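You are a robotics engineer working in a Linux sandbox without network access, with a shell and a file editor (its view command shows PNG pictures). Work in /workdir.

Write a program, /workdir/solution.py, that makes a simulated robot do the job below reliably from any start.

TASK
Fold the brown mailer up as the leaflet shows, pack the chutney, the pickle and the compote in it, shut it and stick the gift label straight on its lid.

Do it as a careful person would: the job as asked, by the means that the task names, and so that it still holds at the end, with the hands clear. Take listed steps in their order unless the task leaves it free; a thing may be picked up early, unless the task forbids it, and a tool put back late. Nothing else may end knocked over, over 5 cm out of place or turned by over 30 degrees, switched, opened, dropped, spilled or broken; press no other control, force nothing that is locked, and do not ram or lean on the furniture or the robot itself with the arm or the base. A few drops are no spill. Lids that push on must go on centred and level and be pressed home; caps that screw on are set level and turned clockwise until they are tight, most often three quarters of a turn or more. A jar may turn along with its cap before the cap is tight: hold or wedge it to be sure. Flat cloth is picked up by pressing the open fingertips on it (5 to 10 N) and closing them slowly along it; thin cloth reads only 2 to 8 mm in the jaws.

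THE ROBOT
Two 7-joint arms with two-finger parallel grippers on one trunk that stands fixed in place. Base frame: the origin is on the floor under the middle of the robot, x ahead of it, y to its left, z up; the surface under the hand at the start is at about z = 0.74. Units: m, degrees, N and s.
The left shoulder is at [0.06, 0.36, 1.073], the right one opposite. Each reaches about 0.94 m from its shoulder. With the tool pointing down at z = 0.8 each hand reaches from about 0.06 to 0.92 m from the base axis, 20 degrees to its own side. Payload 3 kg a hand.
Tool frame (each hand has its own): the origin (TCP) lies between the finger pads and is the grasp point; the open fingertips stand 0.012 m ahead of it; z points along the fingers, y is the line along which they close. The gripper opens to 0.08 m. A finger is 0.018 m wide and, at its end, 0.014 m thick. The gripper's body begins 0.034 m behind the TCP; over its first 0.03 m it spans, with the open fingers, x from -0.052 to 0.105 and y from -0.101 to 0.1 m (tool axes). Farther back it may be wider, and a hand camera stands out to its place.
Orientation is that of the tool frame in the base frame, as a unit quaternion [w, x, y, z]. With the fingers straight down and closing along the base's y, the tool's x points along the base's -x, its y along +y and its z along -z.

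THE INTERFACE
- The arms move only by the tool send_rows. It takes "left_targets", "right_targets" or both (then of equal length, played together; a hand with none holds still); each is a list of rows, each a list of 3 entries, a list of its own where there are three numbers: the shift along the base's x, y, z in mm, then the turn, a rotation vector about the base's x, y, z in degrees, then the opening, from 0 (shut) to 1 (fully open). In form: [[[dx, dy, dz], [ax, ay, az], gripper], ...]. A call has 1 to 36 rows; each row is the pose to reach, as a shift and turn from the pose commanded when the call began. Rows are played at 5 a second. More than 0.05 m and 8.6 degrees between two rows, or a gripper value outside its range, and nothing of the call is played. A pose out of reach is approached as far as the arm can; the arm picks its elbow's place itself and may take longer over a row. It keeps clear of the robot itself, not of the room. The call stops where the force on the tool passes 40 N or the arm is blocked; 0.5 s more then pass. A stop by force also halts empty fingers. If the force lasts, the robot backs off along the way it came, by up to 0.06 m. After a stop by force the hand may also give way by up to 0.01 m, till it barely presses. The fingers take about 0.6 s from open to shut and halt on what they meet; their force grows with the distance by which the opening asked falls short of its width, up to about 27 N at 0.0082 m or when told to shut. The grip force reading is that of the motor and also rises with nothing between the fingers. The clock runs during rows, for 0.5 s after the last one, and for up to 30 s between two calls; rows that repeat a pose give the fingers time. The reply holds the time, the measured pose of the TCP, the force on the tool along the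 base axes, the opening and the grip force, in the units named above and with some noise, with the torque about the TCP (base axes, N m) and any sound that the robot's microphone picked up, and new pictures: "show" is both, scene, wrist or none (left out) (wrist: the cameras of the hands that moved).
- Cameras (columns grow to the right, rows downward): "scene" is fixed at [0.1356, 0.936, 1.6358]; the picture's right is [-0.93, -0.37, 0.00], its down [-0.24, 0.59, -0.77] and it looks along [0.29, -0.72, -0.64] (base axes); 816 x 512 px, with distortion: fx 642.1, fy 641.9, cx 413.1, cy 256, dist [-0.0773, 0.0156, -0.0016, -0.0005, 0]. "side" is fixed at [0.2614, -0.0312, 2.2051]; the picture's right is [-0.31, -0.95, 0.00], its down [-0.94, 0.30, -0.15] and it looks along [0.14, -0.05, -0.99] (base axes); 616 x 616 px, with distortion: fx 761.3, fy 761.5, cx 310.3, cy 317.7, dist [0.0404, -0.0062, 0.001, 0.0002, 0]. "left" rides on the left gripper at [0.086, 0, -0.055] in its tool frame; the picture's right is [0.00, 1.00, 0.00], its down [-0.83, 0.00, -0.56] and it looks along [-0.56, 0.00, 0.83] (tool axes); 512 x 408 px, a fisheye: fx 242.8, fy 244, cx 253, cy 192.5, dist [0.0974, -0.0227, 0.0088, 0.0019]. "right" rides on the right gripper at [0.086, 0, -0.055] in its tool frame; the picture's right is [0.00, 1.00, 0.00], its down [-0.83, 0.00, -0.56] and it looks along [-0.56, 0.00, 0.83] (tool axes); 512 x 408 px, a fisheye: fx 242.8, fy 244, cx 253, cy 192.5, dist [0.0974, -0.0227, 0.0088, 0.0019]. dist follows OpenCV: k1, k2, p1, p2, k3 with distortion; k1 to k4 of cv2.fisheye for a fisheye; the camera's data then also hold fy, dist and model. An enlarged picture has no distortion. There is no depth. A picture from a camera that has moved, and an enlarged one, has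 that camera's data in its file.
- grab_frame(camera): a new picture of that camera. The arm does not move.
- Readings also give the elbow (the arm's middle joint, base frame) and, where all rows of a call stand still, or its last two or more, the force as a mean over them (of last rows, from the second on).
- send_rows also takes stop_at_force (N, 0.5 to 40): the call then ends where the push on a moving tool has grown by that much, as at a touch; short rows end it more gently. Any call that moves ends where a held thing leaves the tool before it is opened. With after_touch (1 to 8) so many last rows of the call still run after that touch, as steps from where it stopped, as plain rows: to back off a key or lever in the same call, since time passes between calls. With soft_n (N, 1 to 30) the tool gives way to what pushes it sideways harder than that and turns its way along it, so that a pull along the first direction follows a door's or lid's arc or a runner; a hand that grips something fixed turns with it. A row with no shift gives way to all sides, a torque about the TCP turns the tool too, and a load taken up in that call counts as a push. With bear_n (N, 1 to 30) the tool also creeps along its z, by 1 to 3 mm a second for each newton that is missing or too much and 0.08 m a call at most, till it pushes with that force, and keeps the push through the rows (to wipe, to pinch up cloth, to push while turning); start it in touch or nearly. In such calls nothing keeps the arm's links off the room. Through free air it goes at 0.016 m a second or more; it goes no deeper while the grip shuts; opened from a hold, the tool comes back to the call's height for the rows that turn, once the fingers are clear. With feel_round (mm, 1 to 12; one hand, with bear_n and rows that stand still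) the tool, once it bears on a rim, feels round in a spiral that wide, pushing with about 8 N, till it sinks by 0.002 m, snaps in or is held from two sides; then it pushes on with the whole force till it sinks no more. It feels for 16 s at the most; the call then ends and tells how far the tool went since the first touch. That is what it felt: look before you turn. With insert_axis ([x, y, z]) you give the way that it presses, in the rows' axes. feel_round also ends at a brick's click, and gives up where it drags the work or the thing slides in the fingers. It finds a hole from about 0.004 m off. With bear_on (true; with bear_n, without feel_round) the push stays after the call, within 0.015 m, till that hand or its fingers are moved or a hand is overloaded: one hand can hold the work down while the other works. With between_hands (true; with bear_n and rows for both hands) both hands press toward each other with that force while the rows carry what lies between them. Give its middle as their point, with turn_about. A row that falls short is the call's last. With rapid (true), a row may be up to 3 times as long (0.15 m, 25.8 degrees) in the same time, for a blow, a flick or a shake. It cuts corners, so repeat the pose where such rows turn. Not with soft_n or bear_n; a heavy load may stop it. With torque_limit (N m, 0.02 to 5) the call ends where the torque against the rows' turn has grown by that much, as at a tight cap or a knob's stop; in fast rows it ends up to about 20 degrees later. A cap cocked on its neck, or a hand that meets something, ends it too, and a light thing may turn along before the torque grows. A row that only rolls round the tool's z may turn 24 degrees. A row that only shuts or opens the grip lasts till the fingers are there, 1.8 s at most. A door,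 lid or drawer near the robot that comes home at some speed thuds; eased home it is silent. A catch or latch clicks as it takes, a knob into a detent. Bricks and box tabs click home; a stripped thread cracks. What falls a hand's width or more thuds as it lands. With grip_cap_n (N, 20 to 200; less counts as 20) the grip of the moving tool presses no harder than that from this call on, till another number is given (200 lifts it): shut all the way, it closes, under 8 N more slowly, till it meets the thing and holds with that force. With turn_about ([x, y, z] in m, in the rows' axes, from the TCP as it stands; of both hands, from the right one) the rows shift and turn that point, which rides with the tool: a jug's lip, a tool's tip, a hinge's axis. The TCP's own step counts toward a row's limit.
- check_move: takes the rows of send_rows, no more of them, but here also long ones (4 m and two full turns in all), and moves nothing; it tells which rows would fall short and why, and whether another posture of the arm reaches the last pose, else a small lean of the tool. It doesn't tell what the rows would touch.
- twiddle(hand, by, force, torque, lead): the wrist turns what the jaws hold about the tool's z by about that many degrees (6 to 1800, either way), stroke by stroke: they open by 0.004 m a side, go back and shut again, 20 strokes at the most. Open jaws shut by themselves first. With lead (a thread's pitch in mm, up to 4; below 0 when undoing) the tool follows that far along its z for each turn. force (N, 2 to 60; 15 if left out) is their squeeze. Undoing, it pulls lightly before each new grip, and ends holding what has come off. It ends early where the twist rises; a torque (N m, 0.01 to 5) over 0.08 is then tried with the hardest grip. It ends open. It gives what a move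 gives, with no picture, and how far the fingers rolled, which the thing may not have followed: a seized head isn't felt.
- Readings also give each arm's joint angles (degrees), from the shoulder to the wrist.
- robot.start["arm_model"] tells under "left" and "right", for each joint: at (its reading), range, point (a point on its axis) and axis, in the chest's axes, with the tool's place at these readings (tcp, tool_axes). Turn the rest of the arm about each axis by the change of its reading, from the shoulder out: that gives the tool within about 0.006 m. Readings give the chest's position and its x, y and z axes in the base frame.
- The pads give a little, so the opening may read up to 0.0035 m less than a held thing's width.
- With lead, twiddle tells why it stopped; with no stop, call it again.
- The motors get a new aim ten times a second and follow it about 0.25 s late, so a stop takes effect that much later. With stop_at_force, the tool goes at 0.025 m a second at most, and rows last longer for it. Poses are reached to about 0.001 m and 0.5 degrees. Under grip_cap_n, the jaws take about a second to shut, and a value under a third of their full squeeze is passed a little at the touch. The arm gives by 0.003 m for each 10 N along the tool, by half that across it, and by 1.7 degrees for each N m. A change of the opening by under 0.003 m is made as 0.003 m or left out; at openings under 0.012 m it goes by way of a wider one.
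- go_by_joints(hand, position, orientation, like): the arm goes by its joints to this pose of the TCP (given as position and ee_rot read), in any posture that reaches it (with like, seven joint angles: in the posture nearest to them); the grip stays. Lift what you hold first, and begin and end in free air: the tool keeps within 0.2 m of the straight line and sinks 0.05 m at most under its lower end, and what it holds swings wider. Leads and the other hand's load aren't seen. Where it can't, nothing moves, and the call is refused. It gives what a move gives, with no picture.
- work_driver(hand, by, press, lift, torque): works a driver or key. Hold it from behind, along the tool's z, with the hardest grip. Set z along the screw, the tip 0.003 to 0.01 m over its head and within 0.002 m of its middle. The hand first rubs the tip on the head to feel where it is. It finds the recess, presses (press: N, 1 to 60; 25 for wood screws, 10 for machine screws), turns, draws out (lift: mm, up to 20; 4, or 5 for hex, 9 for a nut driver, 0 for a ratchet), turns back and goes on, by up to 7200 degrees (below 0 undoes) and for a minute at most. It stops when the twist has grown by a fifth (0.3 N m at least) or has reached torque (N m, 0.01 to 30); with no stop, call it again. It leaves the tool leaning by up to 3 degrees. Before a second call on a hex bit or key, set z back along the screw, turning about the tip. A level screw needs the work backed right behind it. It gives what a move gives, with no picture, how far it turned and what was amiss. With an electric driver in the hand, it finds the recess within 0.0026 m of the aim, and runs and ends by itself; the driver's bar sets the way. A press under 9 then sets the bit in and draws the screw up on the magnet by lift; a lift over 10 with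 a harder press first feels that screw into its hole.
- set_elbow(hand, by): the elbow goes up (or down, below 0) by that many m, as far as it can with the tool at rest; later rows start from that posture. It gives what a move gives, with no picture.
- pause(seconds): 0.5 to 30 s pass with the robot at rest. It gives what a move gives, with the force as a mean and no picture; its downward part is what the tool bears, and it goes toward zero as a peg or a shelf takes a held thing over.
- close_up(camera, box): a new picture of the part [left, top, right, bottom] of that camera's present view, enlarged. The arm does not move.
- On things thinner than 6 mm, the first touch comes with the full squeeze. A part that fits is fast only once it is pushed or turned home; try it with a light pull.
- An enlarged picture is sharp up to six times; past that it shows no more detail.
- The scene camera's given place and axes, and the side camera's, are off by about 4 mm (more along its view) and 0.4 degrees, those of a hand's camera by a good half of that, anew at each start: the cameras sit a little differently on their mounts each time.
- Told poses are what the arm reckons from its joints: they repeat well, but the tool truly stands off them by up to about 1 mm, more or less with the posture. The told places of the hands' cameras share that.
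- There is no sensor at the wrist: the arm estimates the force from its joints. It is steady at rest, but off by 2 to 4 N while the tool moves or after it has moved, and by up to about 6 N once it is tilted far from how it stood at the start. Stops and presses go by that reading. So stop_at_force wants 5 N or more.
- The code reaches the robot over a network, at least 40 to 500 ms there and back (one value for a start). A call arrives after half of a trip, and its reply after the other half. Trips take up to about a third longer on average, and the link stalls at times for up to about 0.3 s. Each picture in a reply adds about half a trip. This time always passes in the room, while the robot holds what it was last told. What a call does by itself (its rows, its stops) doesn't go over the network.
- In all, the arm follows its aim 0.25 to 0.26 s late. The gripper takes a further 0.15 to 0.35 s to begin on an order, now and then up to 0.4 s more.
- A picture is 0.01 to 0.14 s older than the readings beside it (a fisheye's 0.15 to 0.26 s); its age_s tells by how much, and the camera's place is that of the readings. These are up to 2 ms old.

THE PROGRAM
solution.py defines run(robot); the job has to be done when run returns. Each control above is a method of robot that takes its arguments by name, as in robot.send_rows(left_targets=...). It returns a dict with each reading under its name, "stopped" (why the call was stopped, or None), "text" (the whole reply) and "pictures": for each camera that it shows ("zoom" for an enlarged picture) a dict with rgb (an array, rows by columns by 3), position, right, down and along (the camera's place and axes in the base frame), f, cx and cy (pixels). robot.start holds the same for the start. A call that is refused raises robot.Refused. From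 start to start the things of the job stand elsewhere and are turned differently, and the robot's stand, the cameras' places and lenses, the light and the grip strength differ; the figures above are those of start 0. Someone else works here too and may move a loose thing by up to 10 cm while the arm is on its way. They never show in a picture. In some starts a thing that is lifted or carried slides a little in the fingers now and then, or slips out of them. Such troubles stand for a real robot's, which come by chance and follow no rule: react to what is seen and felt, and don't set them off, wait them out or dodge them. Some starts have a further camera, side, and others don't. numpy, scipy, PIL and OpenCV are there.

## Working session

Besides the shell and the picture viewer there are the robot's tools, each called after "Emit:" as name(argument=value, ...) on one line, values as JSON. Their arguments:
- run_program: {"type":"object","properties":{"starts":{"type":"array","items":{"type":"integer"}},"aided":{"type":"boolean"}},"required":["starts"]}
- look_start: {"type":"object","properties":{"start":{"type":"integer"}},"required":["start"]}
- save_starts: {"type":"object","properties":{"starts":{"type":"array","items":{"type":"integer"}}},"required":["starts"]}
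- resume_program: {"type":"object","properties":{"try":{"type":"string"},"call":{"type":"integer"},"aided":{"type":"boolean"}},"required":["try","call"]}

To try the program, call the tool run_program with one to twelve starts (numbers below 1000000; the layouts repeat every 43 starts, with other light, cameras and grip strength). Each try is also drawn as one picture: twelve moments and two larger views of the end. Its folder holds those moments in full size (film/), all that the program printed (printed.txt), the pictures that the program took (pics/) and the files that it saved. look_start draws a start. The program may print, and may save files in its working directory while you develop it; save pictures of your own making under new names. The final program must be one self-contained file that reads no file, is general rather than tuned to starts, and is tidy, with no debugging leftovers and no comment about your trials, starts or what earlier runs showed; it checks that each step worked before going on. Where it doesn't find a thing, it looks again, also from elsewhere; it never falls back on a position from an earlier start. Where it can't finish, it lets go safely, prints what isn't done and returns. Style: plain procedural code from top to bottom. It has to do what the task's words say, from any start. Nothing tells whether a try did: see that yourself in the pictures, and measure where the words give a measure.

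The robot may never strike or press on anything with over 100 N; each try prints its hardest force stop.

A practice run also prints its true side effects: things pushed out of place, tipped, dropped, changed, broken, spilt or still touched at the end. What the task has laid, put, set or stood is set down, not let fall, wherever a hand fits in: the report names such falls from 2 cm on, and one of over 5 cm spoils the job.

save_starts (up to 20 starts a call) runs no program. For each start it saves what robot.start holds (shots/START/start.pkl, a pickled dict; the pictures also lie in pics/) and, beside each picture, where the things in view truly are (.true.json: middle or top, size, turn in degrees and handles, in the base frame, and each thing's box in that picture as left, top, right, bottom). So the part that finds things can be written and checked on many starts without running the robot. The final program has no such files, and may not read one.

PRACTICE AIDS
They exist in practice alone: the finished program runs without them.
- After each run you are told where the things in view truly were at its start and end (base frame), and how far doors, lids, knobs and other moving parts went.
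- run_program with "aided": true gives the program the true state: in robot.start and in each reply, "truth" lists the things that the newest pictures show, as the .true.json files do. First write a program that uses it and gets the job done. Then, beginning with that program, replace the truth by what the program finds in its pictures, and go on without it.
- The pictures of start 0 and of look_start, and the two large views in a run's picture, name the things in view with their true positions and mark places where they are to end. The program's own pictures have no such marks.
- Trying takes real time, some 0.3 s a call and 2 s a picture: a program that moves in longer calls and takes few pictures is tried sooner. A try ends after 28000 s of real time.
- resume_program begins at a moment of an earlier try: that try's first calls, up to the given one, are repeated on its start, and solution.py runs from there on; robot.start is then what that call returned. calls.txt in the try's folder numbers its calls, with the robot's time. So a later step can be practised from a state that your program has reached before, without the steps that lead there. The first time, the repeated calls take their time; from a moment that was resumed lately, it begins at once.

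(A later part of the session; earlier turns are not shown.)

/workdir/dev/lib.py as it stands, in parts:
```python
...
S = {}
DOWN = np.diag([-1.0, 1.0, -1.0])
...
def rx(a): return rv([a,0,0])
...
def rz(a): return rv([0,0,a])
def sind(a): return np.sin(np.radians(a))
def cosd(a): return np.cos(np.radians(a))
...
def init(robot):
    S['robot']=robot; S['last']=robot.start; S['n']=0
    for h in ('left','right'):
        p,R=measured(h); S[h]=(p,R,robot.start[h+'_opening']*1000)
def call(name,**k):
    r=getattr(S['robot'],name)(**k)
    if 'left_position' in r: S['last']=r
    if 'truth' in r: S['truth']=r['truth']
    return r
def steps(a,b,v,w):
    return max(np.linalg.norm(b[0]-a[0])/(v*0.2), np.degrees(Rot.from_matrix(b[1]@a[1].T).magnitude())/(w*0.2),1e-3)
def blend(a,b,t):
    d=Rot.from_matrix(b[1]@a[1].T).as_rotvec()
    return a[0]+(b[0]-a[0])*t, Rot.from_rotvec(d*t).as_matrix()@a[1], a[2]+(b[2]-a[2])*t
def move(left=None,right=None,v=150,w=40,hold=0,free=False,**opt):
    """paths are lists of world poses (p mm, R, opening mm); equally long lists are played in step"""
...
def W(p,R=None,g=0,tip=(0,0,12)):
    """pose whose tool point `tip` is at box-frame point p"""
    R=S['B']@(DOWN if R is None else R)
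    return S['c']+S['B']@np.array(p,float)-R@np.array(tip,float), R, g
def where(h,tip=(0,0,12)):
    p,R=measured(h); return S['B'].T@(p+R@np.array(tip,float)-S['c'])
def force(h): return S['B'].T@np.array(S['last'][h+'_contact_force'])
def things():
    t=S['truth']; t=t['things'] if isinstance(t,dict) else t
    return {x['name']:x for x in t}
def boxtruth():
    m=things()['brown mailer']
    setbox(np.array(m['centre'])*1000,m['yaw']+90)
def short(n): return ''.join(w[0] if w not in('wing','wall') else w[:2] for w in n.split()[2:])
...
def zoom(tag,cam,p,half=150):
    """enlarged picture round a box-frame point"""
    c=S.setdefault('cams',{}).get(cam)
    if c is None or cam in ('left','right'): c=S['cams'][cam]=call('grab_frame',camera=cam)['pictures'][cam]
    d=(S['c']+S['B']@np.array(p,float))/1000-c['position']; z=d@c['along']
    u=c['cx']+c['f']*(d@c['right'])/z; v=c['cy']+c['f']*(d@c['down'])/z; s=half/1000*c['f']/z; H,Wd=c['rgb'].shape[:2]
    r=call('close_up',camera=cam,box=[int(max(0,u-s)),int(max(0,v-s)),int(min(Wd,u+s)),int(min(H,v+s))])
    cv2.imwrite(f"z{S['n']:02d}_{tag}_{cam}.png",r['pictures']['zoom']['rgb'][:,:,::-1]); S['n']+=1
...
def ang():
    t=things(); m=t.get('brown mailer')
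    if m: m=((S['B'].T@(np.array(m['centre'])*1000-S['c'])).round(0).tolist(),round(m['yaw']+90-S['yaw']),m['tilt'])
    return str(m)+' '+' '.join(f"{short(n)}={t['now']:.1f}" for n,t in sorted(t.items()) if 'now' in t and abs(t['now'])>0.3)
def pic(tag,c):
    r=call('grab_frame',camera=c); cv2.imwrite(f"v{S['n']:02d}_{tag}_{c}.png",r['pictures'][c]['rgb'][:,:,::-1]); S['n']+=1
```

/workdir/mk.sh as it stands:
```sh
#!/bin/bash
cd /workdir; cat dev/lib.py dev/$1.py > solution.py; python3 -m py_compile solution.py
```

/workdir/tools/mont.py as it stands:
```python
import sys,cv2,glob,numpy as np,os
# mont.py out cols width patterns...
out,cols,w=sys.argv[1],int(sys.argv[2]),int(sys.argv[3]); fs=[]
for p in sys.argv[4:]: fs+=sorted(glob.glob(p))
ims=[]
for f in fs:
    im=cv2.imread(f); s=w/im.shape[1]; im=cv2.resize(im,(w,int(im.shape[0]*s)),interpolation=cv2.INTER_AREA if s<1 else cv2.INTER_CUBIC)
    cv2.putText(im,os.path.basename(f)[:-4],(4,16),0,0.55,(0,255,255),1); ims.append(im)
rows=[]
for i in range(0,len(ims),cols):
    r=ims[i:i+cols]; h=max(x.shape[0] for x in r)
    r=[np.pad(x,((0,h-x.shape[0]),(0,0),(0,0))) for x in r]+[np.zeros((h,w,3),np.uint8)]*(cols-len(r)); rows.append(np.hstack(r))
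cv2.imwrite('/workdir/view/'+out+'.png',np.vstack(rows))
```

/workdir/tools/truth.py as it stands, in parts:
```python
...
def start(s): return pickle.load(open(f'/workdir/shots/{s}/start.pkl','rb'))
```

Emit:
run_program(starts=[27], aided=true)

```text
start 27: the program ran to its end; ended at 70 s after 33 calls; force stops 1, the hardest at 40 N; side effects: jam box front is still touched; picture: runs/013_start27/film.png
truly, at the start (base frame, m): brown mailer middle [0.475, -0.078, 0.741], turned -90.0 degrees; chutney middle [0.361, 0.209, 0.762], turned 112.0 degrees; brown mailer inside top [0.479, -0.078, 0.743], turned -90.0 degrees; pickle middle [0.619, 0.216, 0.762], turned -152.0 degrees; compote middle [0.414, 0.321, 0.762], turned 88.0 degrees; gift label middle [0.705, -0.345, 0.815], turned -115.0 degrees; brown mailer left inner wall middle [0.474, 0.141, 0.741], turned to 0.0 degrees (shut 90.0, open 0.0); brown mailer left wall top middle [0.474, 0.103, 0.741], turned to 0.0 degrees (shut 90.0, open 0.0); brown mailer left outer wall middle [0.475, 0.065, 0.741], turned to 0.0 degrees (shut 90.0, open 0.0); brown mailer left back ear middle [0.574, 0.058, 0.741], turned to 0.0 degrees (shut 90.0, open 0.0); brown mailer left front ear middle [0.375, 0.057, 0.741], turned to -0.0 degrees (shut 90.0, open 0.0); brown mailer back wall middle [0.576, -0.077, 0.741], turned to -0.0 degrees (shut 90.0, open 0.0); brown mailer right back ear middle [0.575, -0.212, 0.741], turned to 0.0 degrees (shut 90.0, open 0.0); brown mailer left lid wing middle [0.676, 0.046, 0.741], turned to 0.0 degrees (shut 90.0, open 0.0); brown mailer right outer wall middle [0.476, -0.221, 0.741], turned to 0.0 degrees (shut 90.0, open 0.0); brown mailer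 right wall top middle [0.476, -0.258, 0.741], turned to 0.0 degrees (shut 90.0, open 0.0)
truly, at the end (base frame, m): brown mailer middle [0.478, -0.072, 0.742], turned -90.0 degrees; chutney middle [0.361, 0.209, 0.762], turned 112.0 degrees; brown mailer inside top [0.482, -0.072, 0.743], turned -90.0 degrees; pickle middle [0.619, 0.216, 0.762], turned -152.0 degrees; compote middle [0.414, 0.321, 0.762], turned 88.0 degrees; gift label middle [0.705, -0.345, 0.815], turned -115.0 degrees; brown mailer left front ear middle [0.378, 0.063, 0.742], turned to 0.0 degrees (shut 90.0, open 0.0); brown mailer right front ear middle [0.378, -0.207, 0.746], turned to 9.1 degrees (shut 90.0, open 0.0); brown mailer front wall middle [0.377, -0.072, 0.741], turned to -0.0 degrees (shut 90.0, open 0.0); brown mailer right wall top middle [0.478, -0.253, 0.741], turned to -0.0 degrees (shut 90.0, open 0.0); brown mailer right inner wall middle [0.478, -0.29, 0.741], turned to 0.0 degrees (shut 90.0, open 0.0); brown mailer left outer wall middle [0.478, 0.071, 0.742], turned to 0.0 degrees (shut 90.0, open 0.0); brown mailer right outer wall middle [0.478, -0.215, 0.742], turned to -0.0 degrees (shut 90.0, open 0.0); brown mailer left wall top middle [0.478, 0.109, 0.742], turned to -0.0 degrees (shut 90.0, open 0.0); brown mailer left inner wall middle [0.478, 0.146, 0.742], turned to -0.0 degrees (shut 90.0, open 0.0); brown mailer left back ear middle [0.577, 0.063, 0.742], turned to 0.0 degrees (shut 90.0, open 0.0)
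truly, parts that move: brown mailer left inner wall turns from 90 (shut) to 0 (open) degrees: 0 at the start, 0 to 0 on the way, -0 at the end; brown mailer left wall top turns from 90 (shut) to 0 (open) degrees: 0 at the start, 0 to 0 on the way, -0 at the end; brown mailer left outer wall turns from 90 (shut) to 0 (open) degrees: 0 at the start, 0 to 0 on the way, 0 at the end; brown mailer left back ear turns from 90 (shut) to 0 (open) degrees: 0 at the start, 0 to 0 on the way, 0 at the end; brown mailer left front ear turns from 90 (shut) to 0 (open) degrees: -0 at the start, -0 to -0 on the way, 0 at the end; brown mailer back wall turns from 90 (shut) to 0 (open) degrees: -0 at the start, -0 to -0 on the way, -0 at the end; brown mailer right back ear turns from 90 (shut) to 0 (open) degrees: 0 at the start, 0 to 0 on the way, 0 at the end; brown mailer left lid wing turns from 90 (shut) to 0 (open) degrees: 0 at the start, 0 to 0 on the way, 0 at the end
[-2.7  0.5 20.5]
[ -92.2 -167.     0.4] [ 0.5 -8.   1.7] ([0.0, 1.0, 2.0], 0, 0) 
  SHORT ['right hand out of reach, approached as far as the arm can: row 7 (row 7: the arm would meet the other arm; short by 0.006 m and 4.0 degrees)']
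([0.0, 1.0, 2.0], 0, 0) rfe=28.2
released ([0.0, 1.0, 2.0], 0, 0) rfe=8.2
released ([0.0, 1.0, 2.0], 0, 0) rfe=8.2
  STOP stopped in row 4 (left hand): the force on the tool passed its limit at 40 N (the readings are from after the stop); the commanded pose is now the measured one
([0.0, 6.0, 2.0], 0, 0) rfe=9.1
55 [ -92.2 -133.5   40.5] [ 2.   0.1 -0.3] ([0.0, 6.0, 2.0], 0, 0) rfe=9.1
  released ([0.0, 6.0, 2.0], 0, 0) rfe=9.1
70 [ -91.9 -120.    40.3] [-0.2 -0.3  0.3] ([0.0, 6.0, 2.0], 0, 0) rfe=9.1
  released ([0.0, 6.0, 2.0], 0, 0) rfe=9.1
90 [ -91.3 -105.    40.2] [ 1.2 -0.7 -1.6] ([0.0, 6.0, 1.0], 0, 0) rfe=9.1
  released ([0.0, 6.0, 1.0], 0, 0) rfe=9.1
105 [-91.9 -94.3  39.5] [1.9 0.2 1.1] ([0.0, 6.0, 1.0], 0, 0) rfe=9.1
  released ([1.0, 6.0, 2.0], 0, 0) rfe=9.1
120 [-90.8 -85.1  36.6] [ 2.3 -0.9  2.2] ([1.0, 6.0, 2.0], 0, 0) rfe=9.1
  released ([1.0, 6.0, 2.0], 0, 0) rfe=9.1
135 [-91.5 -77.5  29.5] [0.9 0.9 1.6] ([2.0, 6.0, 2.0], 0, 0) rfe=9.1
  released ([2.0, 6.0, 2.0], 0, 0) rfe=9.1
150 [-91.4 -70.5  21.5] [ 0.3 -0.8  2.2] ([3.0, 6.0, 2.0], 0, 0) rfe=9.1
  released ([3.0, 6.0, 2.0], 0, 0) rfe=9.1
([3.0, 6.0, 2.0], 0, 0) rfe=9.1
([3.0, 6.0, 2.0], 0, 0) rfe=9.1
```

```bash
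cd /workdir; ls runs/013_start27/film; python3 tools/mont.py m 2 816 'runs/013_start27/film/02*.png' 'runs/013_start27/film/03*.png' 'runs/012_start27/film/09*.png' 'runs/013_start27/film/05*.png'
```

```text
00_0s.png
01_3s.png
02_8s.png
03_13s.png
04_20s.png
05_26s.png
06_37s.png
07_43s.png
08_51s.png
09_60s.png
10_70s.png
11_70s.png
```

View /workdir/view/m.png

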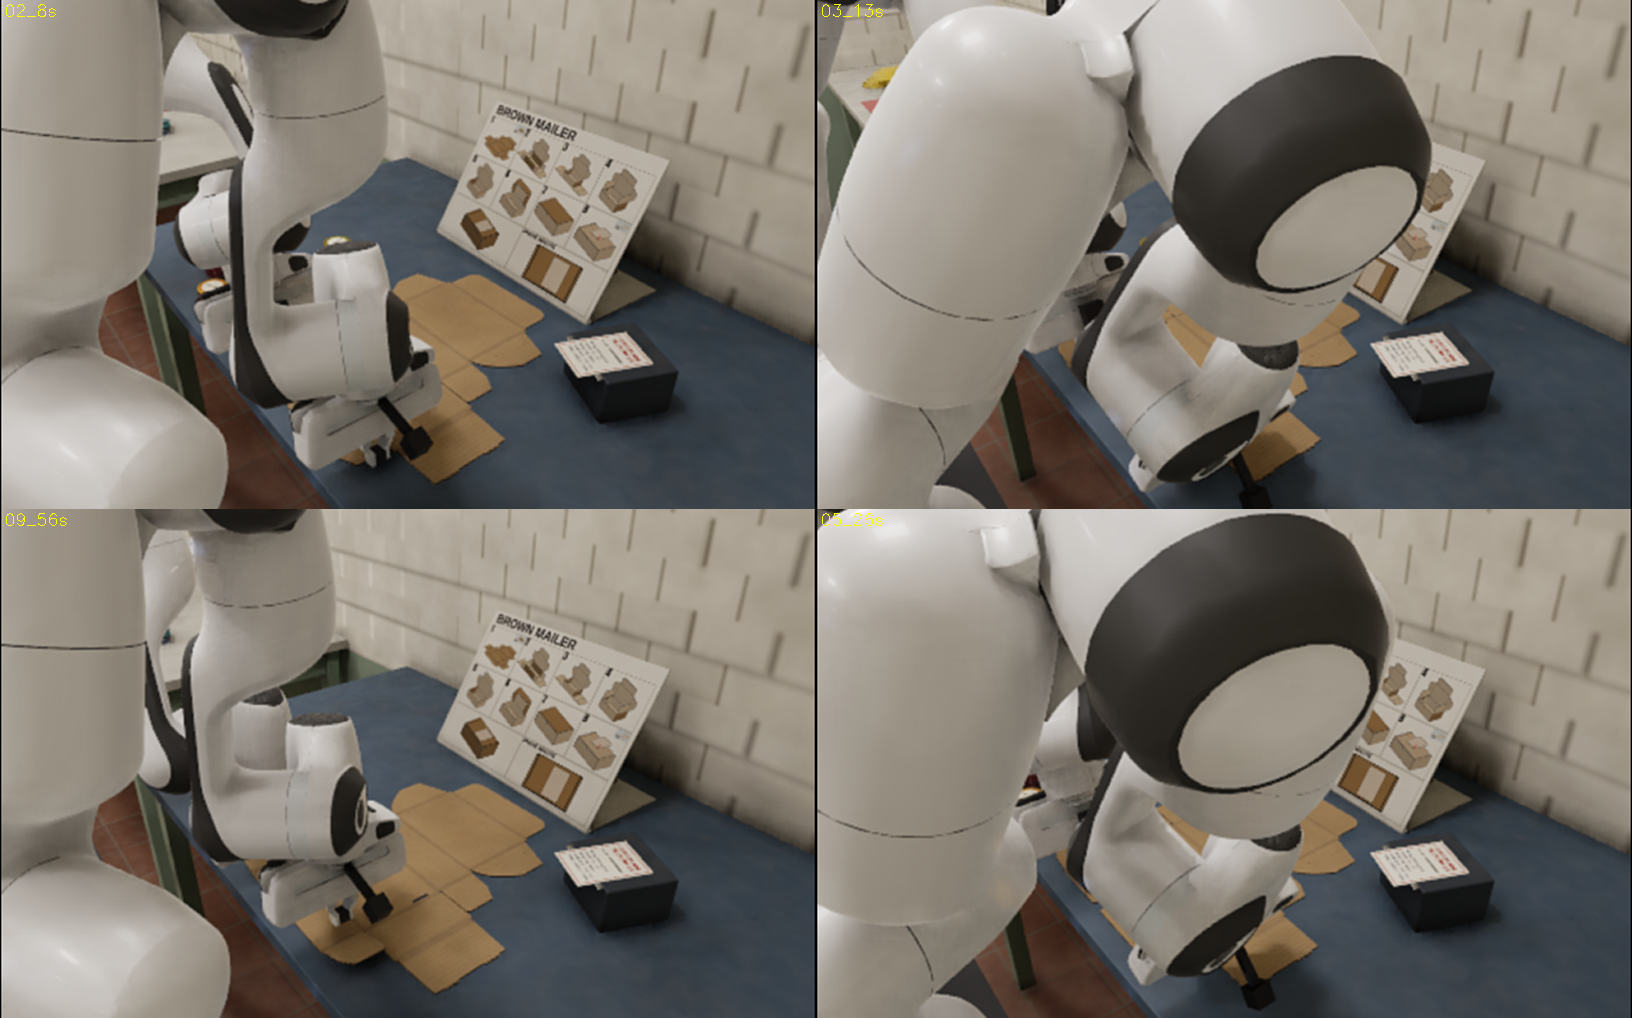

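```bash
cd /workdir; cat > dev/e05.py <<'E'
def run(robot):
    init(robot); S['truth']=robot.start['truth']; boxtruth()
    RH=rx(25)@rz(90)@DOWN; RL=rz(-90)@DOWN
    tip=(-9,0,12)
    P=lambda y,z,t=10: W((-92,y,z),rx(t)@RL,0,tip)
    Q=lambda y,z,t=-4: W((-92,y,z),rx(t)@DOWN,80,(0,40,12))
    move(right=W((-92,-90,120),RH,0,(9,0,12)),left=Q(180,120))
    pic('a','scene')
    move(right=W((-92,-90,8),RH,0,(9,0,12)),left=Q(180,30))
    move(right=W((-92,-90,-4),RH,0,(9,0,12)),v=15); print(force('right'))
    ear=lambda: things()['brown mailer left front ear']['now']
    L=59
    move(left=Q(175,1)); move(left=Q(105+L,1),v=20); print(where('left',(0,40,12)),force('left'),ang())
    for a in (5,10,15,20,25,30,40,50):
        move(left=Q(105+L*cosd(a),1+L*sind(a)),v=25); p=where('left',(0,40,12)); e=ear()
        print('  ',a,e,'r=%.1f s=%.1f'%((p[1]-105)*cosd(e)+(p[2]-1.5)*sind(e),-(p[1]-105)*sind(e)+(p[2]-1.5)*cosd(e)),force('left'))
        if e<a/2: break
    move(left=Q(180,80)); print('released',ang())
    move(left=P(180,80))
    if ear()<10:
        move(left=P(175,0.3)); move(left=P(105+L,0.3),v=20); print(where('left',tip),force('left'),ang())
        move(left=[P(105+L*cosd(a),0.3+L*sind(a),10+0.7*a) for a in np.arange(5,41,5)]); print(ang())
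        move(left=P(175,45,30)); print('released',ang())
    e=ear()
    move(left=[P(185,20,-20),P(172,10,-25)]); print('released',ang())
    move(left=[P(105+58*cosd(a)-3,58*sind(a)-8,-25) for a in np.arange(max(e,18),60,5)]); print(ang(),force('left'))
    for a in (55,70,90,105,120,135,150,165):
        move(left=[P(105+40/np.tan(np.radians(min(a,90))),40,-25)]+([P(105+40*cosd(b),40*sind(b)+1.5,0) for b in np.arange(95,a+1,5)]),v=60); print(a,where('left',tip),force('left'),ang())
        if a>90: move(left=[P(105+40*cosd(b),40*sind(b)+1.5,0) for b in np.arange(a,90,-15)])
        move(left=P(165,40,-25),hold=2); print('  released',ang())
    call('pause',seconds=5); print(ang())
    call('pause',seconds=10); print(ang())
E
./mk.sh e05
```

```text
(no output)
```

Emit:
run_program(starts=[27], aided=true)

```text
start 27: the program ran to its end; ended at 85 s after 41 calls; force stops 1, the hardest at 52 N; side effects: jam box front is still touched; picture: runs/014_start27/film.png
truly, at the start (base frame, m): brown mailer middle [0.475, -0.078, 0.741], turned -90.0 degrees; chutney middle [0.361, 0.209, 0.762], turned 112.0 degrees; brown mailer inside top [0.479, -0.078, 0.743], turned -90.0 degrees; pickle middle [0.619, 0.216, 0.762], turned -152.0 degrees; compote middle [0.414, 0.321, 0.762], turned 88.0 degrees; gift label middle [0.705, -0.345, 0.815], turned -115.0 degrees; brown mailer left inner wall middle [0.474, 0.141, 0.741], turned to 0.0 degrees (shut 90.0, open 0.0); brown mailer left wall top middle [0.474, 0.103, 0.741], turned to 0.0 degrees (shut 90.0, open 0.0); brown mailer left outer wall middle [0.475, 0.065, 0.741], turned to 0.0 degrees (shut 90.0, open 0.0); brown mailer left back ear middle [0.574, 0.058, 0.741],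 turned to 0.0 degrees (shut 90.0, open 0.0); brown mailer left front ear middle [0.375, 0.057, 0.741], turned to -0.0 degrees (shut 90.0, open 0.0); brown mailer back wall middle [0.576, -0.077, 0.741], turned to -0.0 degrees (shut 90.0, open 0.0); brown mailer right back ear middle [0.575, -0.212, 0.741], turned to 0.0 degrees (shut 90.0, open 0.0); brown mailer left lid wing middle [0.676, 0.046, 0.741], turned to 0.0 degrees (shut 90.0, open 0.0); brown mailer right outer wall middle [0.476, -0.221, 0.741], turned to 0.0 degrees (shut 90.0, open 0.0); brown mailer right wall top middle [0.476, -0.258, 0.741], turned to 0.0 degrees (shut 90.0, open 0.0)
truly, at the end (base frame, m): brown mailer middle [0.478, -0.083, 0.742], turned -89.0 degrees; chutney middle [0.363, 0.174, 0.762], turned 114.0 degrees; brown mailer inside top [0.482, -0.083, 0.743], turned -89.0 degrees; pickle middle [0.619, 0.216, 0.762], turned -152.0 degrees; compote middle [0.414, 0.321, 0.762], turned 88.0 degrees; gift label middle [0.705, -0.345, 0.815], turned -115.0 degrees; brown mailer right front ear middle [0.381, -0.22, 0.742], turned to 0.0 degrees (shut 90.0, open 0.0); brown mailer left front ear middle [0.376, 0.048, 0.752], turned to 19.7 degrees (shut 90.0, open 0.0); brown mailer front wall middle [0.377, -0.085, 0.741], turned to -0.0 degrees (shut 90.0, open 0.0); brown mailer left wall top middle [0.474, 0.098, 0.742], turned to -0.0 degrees (shut 90.0, open 0.0); brown mailer left inner wall middle [0.473, 0.135, 0.742], turned to -0.0 degrees (shut 90.0, open 0.0); brown mailer left outer wall middle [0.475, 0.06, 0.742], turned to 0.0 degrees (shut 90.0, open 0.0); brown mailer right outer wall middle [0.481, -0.226, 0.742], turned to 0.0 degrees (shut 90.0, open 0.0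); brown mailer right wall top middle [0.482, -0.264, 0.742], turned to -0.0 degrees (shut 90.0, open 0.0); brown mailer right inner wall middle [0.483, -0.301, 0.742], turned to -0.0 degrees (shut 90.0, open 0.0); brown mailer left back ear middle [0.575, 0.054, 0.742], turned to 0.0 degrees (shut 90.0, open 0.0)
truly, parts that move: brown mailer left inner wall turns from 90 (shut) to 0 (open) degrees: 0 at the start, 0 to 0 on the way, -0 at the end; brown mailer left wall top turns from 90 (shut) to 0 (open) degrees: 0 at the start, 0 to 0 on the way, -0 at the end; brown mailer left outer wall turns from 90 (shut) to 0 (open) degrees: 0 at the start, 0 to 0 on the way, 0 at the end; brown mailer left back ear turns from 90 (shut) to 0 (open) degrees: 0 at the start, 0 to 0 on the way, 0 at the end; brown mailer left front ear turns from 90 (shut) to 0 (open) degrees: -0 at the start, -0 to 49.4 on the way, 19.7 at the end; brown mailer back wall turns from 90 (shut) to 0 (open) degrees: -0 at the start, -0 to -0 on the way, -0 at the end; brown mailer right back ear turns from 90 (shut) to 0 (open) degrees: 0 at the start, 0 to 0 on the way, 0 at the end; brown mailer left lid wing turns from 90 (shut) to 0 (open) degrees: 0 at the start, 0 to 0 on the way, 0 at the end
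[-3.7  0.7 21.1]
[-92.9 167.4   1.2] [0.  5.8 1.7] ([0.0, 0.0, 2.0], 0, 0) 
   5 4.3 r=61.7 s=-0.1 [0.4 7.2 0.4]
   10 9.2 r=61.8 s=-0.1 [ 0.9  6.6 -0.1]
   15 14.2 r=62.0 s=-0.1 [-0.5  6.1  1. ]
   20 18.9 r=61.7 s=0.1 [-1.   6.9  2. ]
   25 23.5 r=61.7 s=-0.2 [-3.2  7.4  2.3]
   30 28.7 r=61.8 s=0.3 [-1.2  7.2  2.8]
   40 39.3 r=61.7 s=0.2 [-0.6  6.1  4. ]
   50 49.4 r=62.0 s=0.2 [0.5 6.8 7.2]
released ([0.0, 0.0, 2.0], 0, 0) lfe=20.2
  STOP stopped in row 5 (left hand): the force on the tool passed its limit at 52 N (the readings are from after the stop); the commanded pose is now the measured one
released ([1.0, 0.0, 2.0], 0, 0) lfe=20.2
([2.0, -5.0, 2.0], 1, 0) lfe=19.7 [-2.3  0.8  0.1]
55 [-92.8 131.2  39.1] [-2.  -0.1  0.2] ([2.0, -5.0, 2.0], 1, 0) lfe=19.7
  released ([2.0, -5.0, 2.0], 1, 0) lfe=19.7
70 [-93.  117.6  39.7] [-1.1  0.4  0.2] ([2.0, -5.0, 1.0], 1, 0) lfe=19.7
  released ([2.0, -5.0, 2.0], 1, 0) lfe=19.7
90 [-93.3 103.1  39.8] [-1.4  1.1  0.3] ([2.0, -5.0, 2.0], 1, 0) lfe=19.7
  released ([2.0, -5.0, 2.0], 1, 0) lfe=19.7
105 [-92.5  92.9  39.7] [-0.2 -0.3  1. ] ([2.0, -5.0, 2.0], 1, 0) lfe=19.7
  released ([2.0, -5.0, 2.0], 1, 0) lfe=19.7
120 [-92.5  83.   35.7] [-0.1 -1.   1. ] ([3.0, -5.0, 2.0], 1, 0) lfe=19.7
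  released ([3.0, -5.0, 1.0], 1, 0) lfe=19.7
135 [-92.8  74.6  29.1] [0.9 0.7 1.1] ([3.0, -5.0, 2.0], 1, 0) lfe=19.7
  released ([3.0, -5.0, 1.0], 1, 0) lfe=19.7
150 [-93.2  68.4  21.1] [-0.4  0.4  1.2] ([3.0, -5.0, 2.0], 1, 0) lfe=19.7
  released ([3.0, -5.0, 2.0], 1, 0) lfe=19.7
165 [-93.3  64.6  11.1] [-0.7 -0.1  0.9] ([3.0, -5.0, 2.0], 1, 0) lfe=19.7
  released ([3.0, -5.0, 2.0], 1, 0) lfe=19.7
([3.0, -5.0, 2.0], 1, 0) lfe=19.7
([3.0, -5.0, 2.0], 1, 0) lfe=19.7
```

```bash
cd /workdir
cat > dev/e05.py <<'E'
def run(robot):
    init(robot); S['truth']=robot.start['truth']; boxtruth()
    RH=rx(35)@rz(-90)@DOWN
    Q=lambda y,z,t=-4: W((-92,y,z),rx(t)@DOWN,80,(0,40,12))
    move(right=W((-100,-95,120),RH,0,(-9,0,12)),left=Q(180,120))
    pic('a','scene')
    move(right=W((-100,-95,8),RH,0,(-9,0,12)),left=Q(180,30))
    move(right=W((-100,-95,-4),RH,0,(-9,0,12)),v=15); print(force('right'))
    ear=lambda: things()['brown mailer left front ear']['now']
    def pt(a):
        L=np.interp(a,[0,55,90,180],[59,59,45,45])
        return Q(105+L*cosd(a)+np.interp(a,[55,90,150],[0,1.5,0]),1+L*sind(a)+np.interp(a,[90,150],[0,2]))
    for top in (50,70,90,110,130,150,165):
        e=ear()
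        if e<55: move(left=[Q(175,1+59*sind(e)),pt(e)],v=50)
        move(left=[pt(a) for a in np.linspace(min(e,top),top,int((top-e)/6)+2)]); print(top,force('left'),ang())
        if top>90: move(left=[pt(a) for a in np.arange(top,80,-10)])
        move(left=Q(175,40),hold=1); print('   released',ang())
    call('pause',seconds=5); print(ang())
    call('pause',seconds=10); print(ang())
E
./mk.sh e05
```

```text
(no output)
```

Emit:
run_program(starts=[27], aided=true)

```text
start 27: the program ran to its end; ended at 69 s after 29 calls; force stops 0; side effects: jam box front is still touched; picture: runs/015_start27/film.png
truly, at the start (base frame, m): brown mailer middle [0.475, -0.078, 0.741], turned -90.0 degrees; chutney middle [0.361, 0.209, 0.762], turned 112.0 degrees; brown mailer inside top [0.479, -0.078, 0.743], turned -90.0 degrees; pickle middle [0.619, 0.216, 0.762], turned -152.0 degrees; compote middle [0.414, 0.321, 0.762], turned 88.0 degrees; gift label middle [0.705, -0.345, 0.815], turned -115.0 degrees; brown mailer left inner wall middle [0.474, 0.141, 0.741], turned to 0.0 degrees (shut 90.0, open 0.0); brown mailer left wall top middle [0.474, 0.103, 0.741], turned to 0.0 degrees (shut 90.0, open 0.0); brown mailer left outer wall middle [0.475, 0.065, 0.741], turned to 0.0 degrees (shut 90.0, open 0.0); brown mailer left back ear middle [0.574, 0.058, 0.741], turned to 0.0 degrees (shut 90.0, open 0.0); brown mailer left front ear middle [0.375, 0.057, 0.741], turned to -0.0 degrees (shut 90.0, open 0.0); brown mailer back wall middle [0.576, -0.077, 0.741], turned to -0.0 degrees (shut 90.0, open 0.0); brown mailer right back ear middle [0.575, -0.212, 0.741], turned to 0.0 degrees (shut 90.0, open 0.0); brown mailer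 left lid wing middle [0.676, 0.046, 0.741], turned to 0.0 degrees (shut 90.0, open 0.0); brown mailer right outer wall middle [0.476, -0.221, 0.741], turned to 0.0 degrees (shut 90.0, open 0.0); brown mailer right wall top middle [0.476, -0.258, 0.741], turned to 0.0 degrees (shut 90.0, open 0.0)
truly, at the end (base frame, m): brown mailer middle [0.477, -0.082, 0.742], turned -90.0 degrees; chutney middle [0.361, 0.209, 0.762], turned 112.0 degrees; brown mailer inside top [0.481, -0.082, 0.743], turned -90.0 degrees; pickle middle [0.619, 0.216, 0.762], turned -152.0 degrees; compote middle [0.414, 0.321, 0.762], turned 88.0 degrees; gift label middle [0.705, -0.345, 0.815], turned -115.0 degrees; brown mailer left front ear middle [0.378, 0.029, 0.771], turned to 80.7 degrees (shut 90.0, open 0.0); brown mailer right front ear middle [0.376, -0.216, 0.742], turned to 0.0 degrees (shut 90.0, open 0.0); brown mailer front wall middle [0.376, -0.081, 0.742], turned to -0.0 degrees (shut 90.0, open 0.0); brown mailer left outer wall middle [0.477, 0.061, 0.742], turned to -0.0 degrees (shut 90.0, open 0.0); brown mailer right outer wall middle [0.476, -0.225, 0.742], turned to 0.0 degrees (shut 90.0, open 0.0); brown mailer left wall top middle [0.478, 0.099, 0.742], turned to 0.0 degrees (shut 90.0, open 0.0); brown mailer right wall top middle [0.476, -0.262, 0.742], turned to -0.0 degrees (shut 90.0, open 0.0); brown mailer left inner wall middle [0.478, 0.137, 0.742], turned to -0.0 degrees (shut 90.0, open 0.0); brown mailer right inner wall middle [0.476, -0.3, 0.742], turned to -0.0 degrees (shut 90.0, open 0.0); brown mailer left back ear middle [0.577, 0.053, 0.742], turned to 0.0 degrees (shut 90.0, open 0.0)
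truly, parts that move: brown mailer left inner wall turns from 90 (shut) to 0 (open) degrees: 0 at the start, 0 to 0 on the way, -0 at the end; brown mailer left wall top turns from 90 (shut) to 0 (open) degrees: 0 at the start, 0 to 0 on the way, 0 at the end; brown mailer left outer wall turns from 90 (shut) to 0 (open) degrees: 0 at the start, 0 to 0 on the way, -0 at the end; brown mailer left back ear turns from 90 (shut) to 0 (open) degrees: 0 at the start, 0 to 0 on the way, 0 at the end; brown mailer left front ear turns from 90 (shut) to 0 (open) degrees: -0 at the start, -0 to 156.1 on the way, 80.7 at the end; brown mailer back wall turns from 90 (shut) to 0 (open) degrees: -0 at the start, -0 to -0 on the way, -0 at the end; brown mailer right back ear turns from 90 (shut) to 0 (open) degrees: 0 at the start, 0 to 0 on the way, 0 at the end; brown mailer left lid wing turns from 90 (shut) to 0 (open) degrees: 0 at the start, 0 to 0 on the way, 0 at the end
[-2.1  0.6 23.1]
50 [-1.6  7.9  6.8] ([0.0, 0.0, 2.0], 0, 0) lfe=49.7
   released ([0.0, 0.0, 2.0], 0, 0) lfe=20.6
70 [-0.4  0.9  0.8] ([0.0, 0.0, 2.0], 0, 0) lfe=72.6
   released ([0.0, 0.0, 2.0], 0, 0) lfe=34.2
90 [0.  0.2 1.1] ([0.0, 0.0, 2.0], 0, 0) lfe=88.8
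   released ([0.0, 0.0, 2.0], 0, 0) lfe=42.8
110 [-0.8  0.8  1.5] ([0.0, 0.0, 2.0], 0, 0) lfe=110.1
   released ([0.0, 0.0, 2.0], 0, 0) lfe=54.9
130 [-3.7 19.7 11.2] ([1.0, -1.0, 2.0], 0, 0) lfe=124.1
   released ([1.0, -1.0, 2.0], 0, 0) lfe=62.9
  off left [3.5 7.4 6.4] []
150 [-2.7 27.1 15.3] ([1.0, -5.0, 2.0], 0, 0) lfe=139.0
   released ([1.0, -4.0, 2.0], 0, 0) lfe=71.6
  off left [3.7 8.  6.8] []
165 [-2.4 28.6 15.3] ([2.0, -7.0, 2.0], 0, 0) lfe=156.1
   released ([2.0, -4.0, 2.0], 0, 0) lfe=80.7
([2.0, -4.0, 2.0], 0, 0) lfe=80.7
([2.0, -4.0, 2.0], 0, 0) lfe=80.7
```

```bash
cd /workdir
python3 - <<'E'
s=open('dev/lib.py').read()
s=s.replace("    if 'left_position' in r: S['last']=r\n","""    if 'left_position' in r:
        S['last']=r
        if name=='send_rows':
            with open('log.jsonl','a') as f: f.write(json.dumps({'k':k,'r':{a:b for a,b in r.items() if a not in('pictures','text','truth')},'truth':r.get('truth')},default=str)+'\\n')
        for l in r['text'].split('\\n'):
            if 'sound' in l or 'heard' in l or 'click' in l or 'thud' in l: print('  SOUND',l)
""")
open('dev/lib.py','w').write(s)
E
cat > dev/e06.py <<'E'
def run(robot):
    init(robot); S['truth']=robot.start['truth']; boxtruth()
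    RH=rx(15)@rz(90)@DOWN
    Q=lambda y,z,t=-4,g=80: W((0,y,z),rx(t)@DOWN,g,(0,g/2,12))
    move(right=W((0,-98,120),RH,0,(9,0,12)),left=Q(265,120))
    pic('a','side'); print([short(n) for n in things()])
    move(right=W((0,-98,8),RH,0,(9,0,12)),left=Q(262,60))
    move(right=W((0,-98,-4),RH,0,(9,0,12)),v=15); print(force('right'))
    def pt(a):
        L=np.interp(a,[0,55,90,180],[66,64,50,50])
        return Q(181+L*cosd(a)+np.interp(a,[55,90,150],[0,1.5,0]),1+L*sind(a)+np.interp(a,[90,150,180],[0,5,9]))
    move(left=Q(258,1)); move(left=pt(0),v=20); print(force('left'),ang())
    for a0 in range(0,180,30):
        move(left=[pt(a) for a in np.linspace(a0,a0+30,6)[1:]]); print(a0+30,force('left'),ang())
    move(left=[pt(a) for a in np.arange(170,60,-10)]); move(left=Q(215,90)); print('released',ang())
    zoom('b','scene',(0,150,40),150)
E
./mk.sh e06
```

```text
(no output)
```

Emit:
run_program(starts=[27], aided=true)

```text
start 27: the program ran to its end; ended at 22 s after 16 calls; force stops 0; side effects: jam box is still touched; picture: runs/016_start27/film.png
truly, at the start (base frame, m): brown mailer middle [0.475, -0.078, 0.741], turned -90.0 degrees; chutney middle [0.361, 0.209, 0.762], turned 112.0 degrees; brown mailer inside top [0.479, -0.078, 0.743], turned -90.0 degrees; pickle middle [0.619, 0.216, 0.762], turned -152.0 degrees; compote middle [0.414, 0.321, 0.762], turned 88.0 degrees; gift label middle [0.705, -0.345, 0.815], turned -115.0 degrees; brown mailer left inner wall middle [0.474, 0.141, 0.741], turned to 0.0 degrees (shut 90.0, open 0.0); brown mailer left wall top middle [0.474, 0.103, 0.741], turned to 0.0 degrees (shut 90.0, open 0.0); brown mailer left outer wall middle [0.475, 0.065, 0.741], turned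 to 0.0 degrees (shut 90.0, open 0.0); brown mailer left back ear middle [0.574, 0.058, 0.741], turned to 0.0 degrees (shut 90.0, open 0.0); brown mailer left front ear middle [0.375, 0.057, 0.741], turned to -0.0 degrees (shut 90.0, open 0.0); brown mailer back wall middle [0.576, -0.077, 0.741], turned to -0.0 degrees (shut 90.0, open 0.0); brown mailer right back ear middle [0.575, -0.212, 0.741], turned to 0.0 degrees (shut 90.0, open 0.0); brown mailer left lid wing middle [0.676, 0.046, 0.741], turned to 0.0 degrees (shut 90.0, open 0.0); brown mailer right outer wall middle [0.476, -0.221, 0.741], turned to 0.0 degrees (shut 90.0, open 0.0); brown mailer right wall top middle [0.476, -0.258, 0.741], turned to 0.0 degrees (shut 90.0, open 0.0)
truly, at the end (base frame, m): brown mailer middle [0.476, -0.081, 0.741], turned -90.0 degrees; chutney middle [0.361, 0.209, 0.762], turned 112.0 degrees; brown mailer inside top [0.48, -0.081, 0.743], turned -90.0 degrees; pickle middle [0.619, 0.216, 0.762], turned -152.0 degrees; compote middle [0.414, 0.321, 0.762], turned 88.0 degrees; gift label middle [0.705, -0.345, 0.815], turned -115.0 degrees; brown mailer right outer wall middle [0.477, -0.224, 0.742], turned to 0.0 degrees (shut 90.0, open 0.0); brown mailer right wall top middle [0.478, -0.262, 0.742], turned to 0.0 degrees (shut 90.0, open 0.0); brown mailer left wall top middle [0.475, 0.1, 0.742], turned to -0.5 degrees (shut 90.0, open 0.0); brown mailer left outer wall middle [0.475, 0.062, 0.742], turned to 0.6 degrees (shut 90.0, open 0.0); brown mailer right front ear middle [0.378, -0.217, 0.742], turned to 0.0 degrees (shut 90.0, open 0.0); brown mailer left inner wall middle [0.474, 0.137, 0.742], turned to -0.3 degrees (shut 90.0, open 0.0); brown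 mailer right back ear middle [0.577, -0.216, 0.742], turned to 0.0 degrees (shut 90.0, open 0.0); brown mailer right inner wall middle [0.478, -0.299, 0.742], turned to -0.0 degrees (shut 90.0, open 0.0); brown mailer front wall middle [0.375, -0.082, 0.742], turned to 0.0 degrees (shut 90.0, open 0.0); brown mailer back wall middle [0.577, -0.081, 0.741], turned to 0.0 degrees (shut 90.0, open 0.0)
truly, parts that move: brown mailer left inner wall turns from 90 (shut) to 0 (open) degrees: 0 at the start, -0.3 to 14.6 on the way, -0.3 at the end; brown mailer left wall top turns from 90 (shut) to 0 (open) degrees: 0 at the start, -0.6 to 13.9 on the way, -0.5 at the end; brown mailer left outer wall turns from 90 (shut) to 0 (open) degrees: 0 at the start, 0 to 0.6 on the way, 0.6 at the end; brown mailer left back ear turns from 90 (shut) to 0 (open) degrees: 0 at the start, 0 to 0 on the way, 0 at the end; brown mailer left front ear turns from 90 (shut) to 0 (open) degrees: -0 at the start, -0 to -0 on the way, 0 at the end; brown mailer back wall turns from 90 (shut) to 0 (open) degrees: -0 at the start, -0 to -0 on the way, 0 at the end; brown mailer right back ear turns from 90 (shut) to 0 (open) degrees: 0 at the start, 0 to 0 on the way, 0 at the end; brown mailer left lid wing turns from 90 (shut) to 0 (open) degrees: 0 at the start, 0 to 0 on the way, 0 at the end
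['', '', 'i', '', '', '', 'liwa', 'lwat', 'rowa', 'lowa', 'rwat', 'rfe', 'rbe', 'riwa', 'lbe', 'lfe']
[-6.2  1.  19.6]
[0.2 6.1 0.8] ([1.0, -1.0, 1.0], 0, 0) 
30 [0.5 9.4 2.7] ([1.0, -1.0, 1.0], 0, 0) liwa=14.6 lwat=13.9
60 [1.1 0.7 0.1] ([1.0, -3.0, 1.0], 0, 0) lowa=0.6 lwat=-0.6
90 [-0.8 -0.6 -0.1] ([1.0, -3.0, 1.0], 0, 0) lowa=0.6 lwat=-0.6
120 [-0.3 -0.6  0.6] ([1.0, -3.0, 1.0], 0, 0) lowa=0.6 lwat=-0.6
150 [ 0.8 -0.2  0.2] ([1.0, -3.0, 1.0], 0, 0) lowa=0.6 lwat=-0.5
180 [-1.  -1.4  0.8] ([1.0, -3.0, 1.0], 0, 0) lowa=0.6 lwat=-0.5
released ([1.0, -3.0, 1.0], 0, 0) lowa=0.6 lwat=-0.5
```

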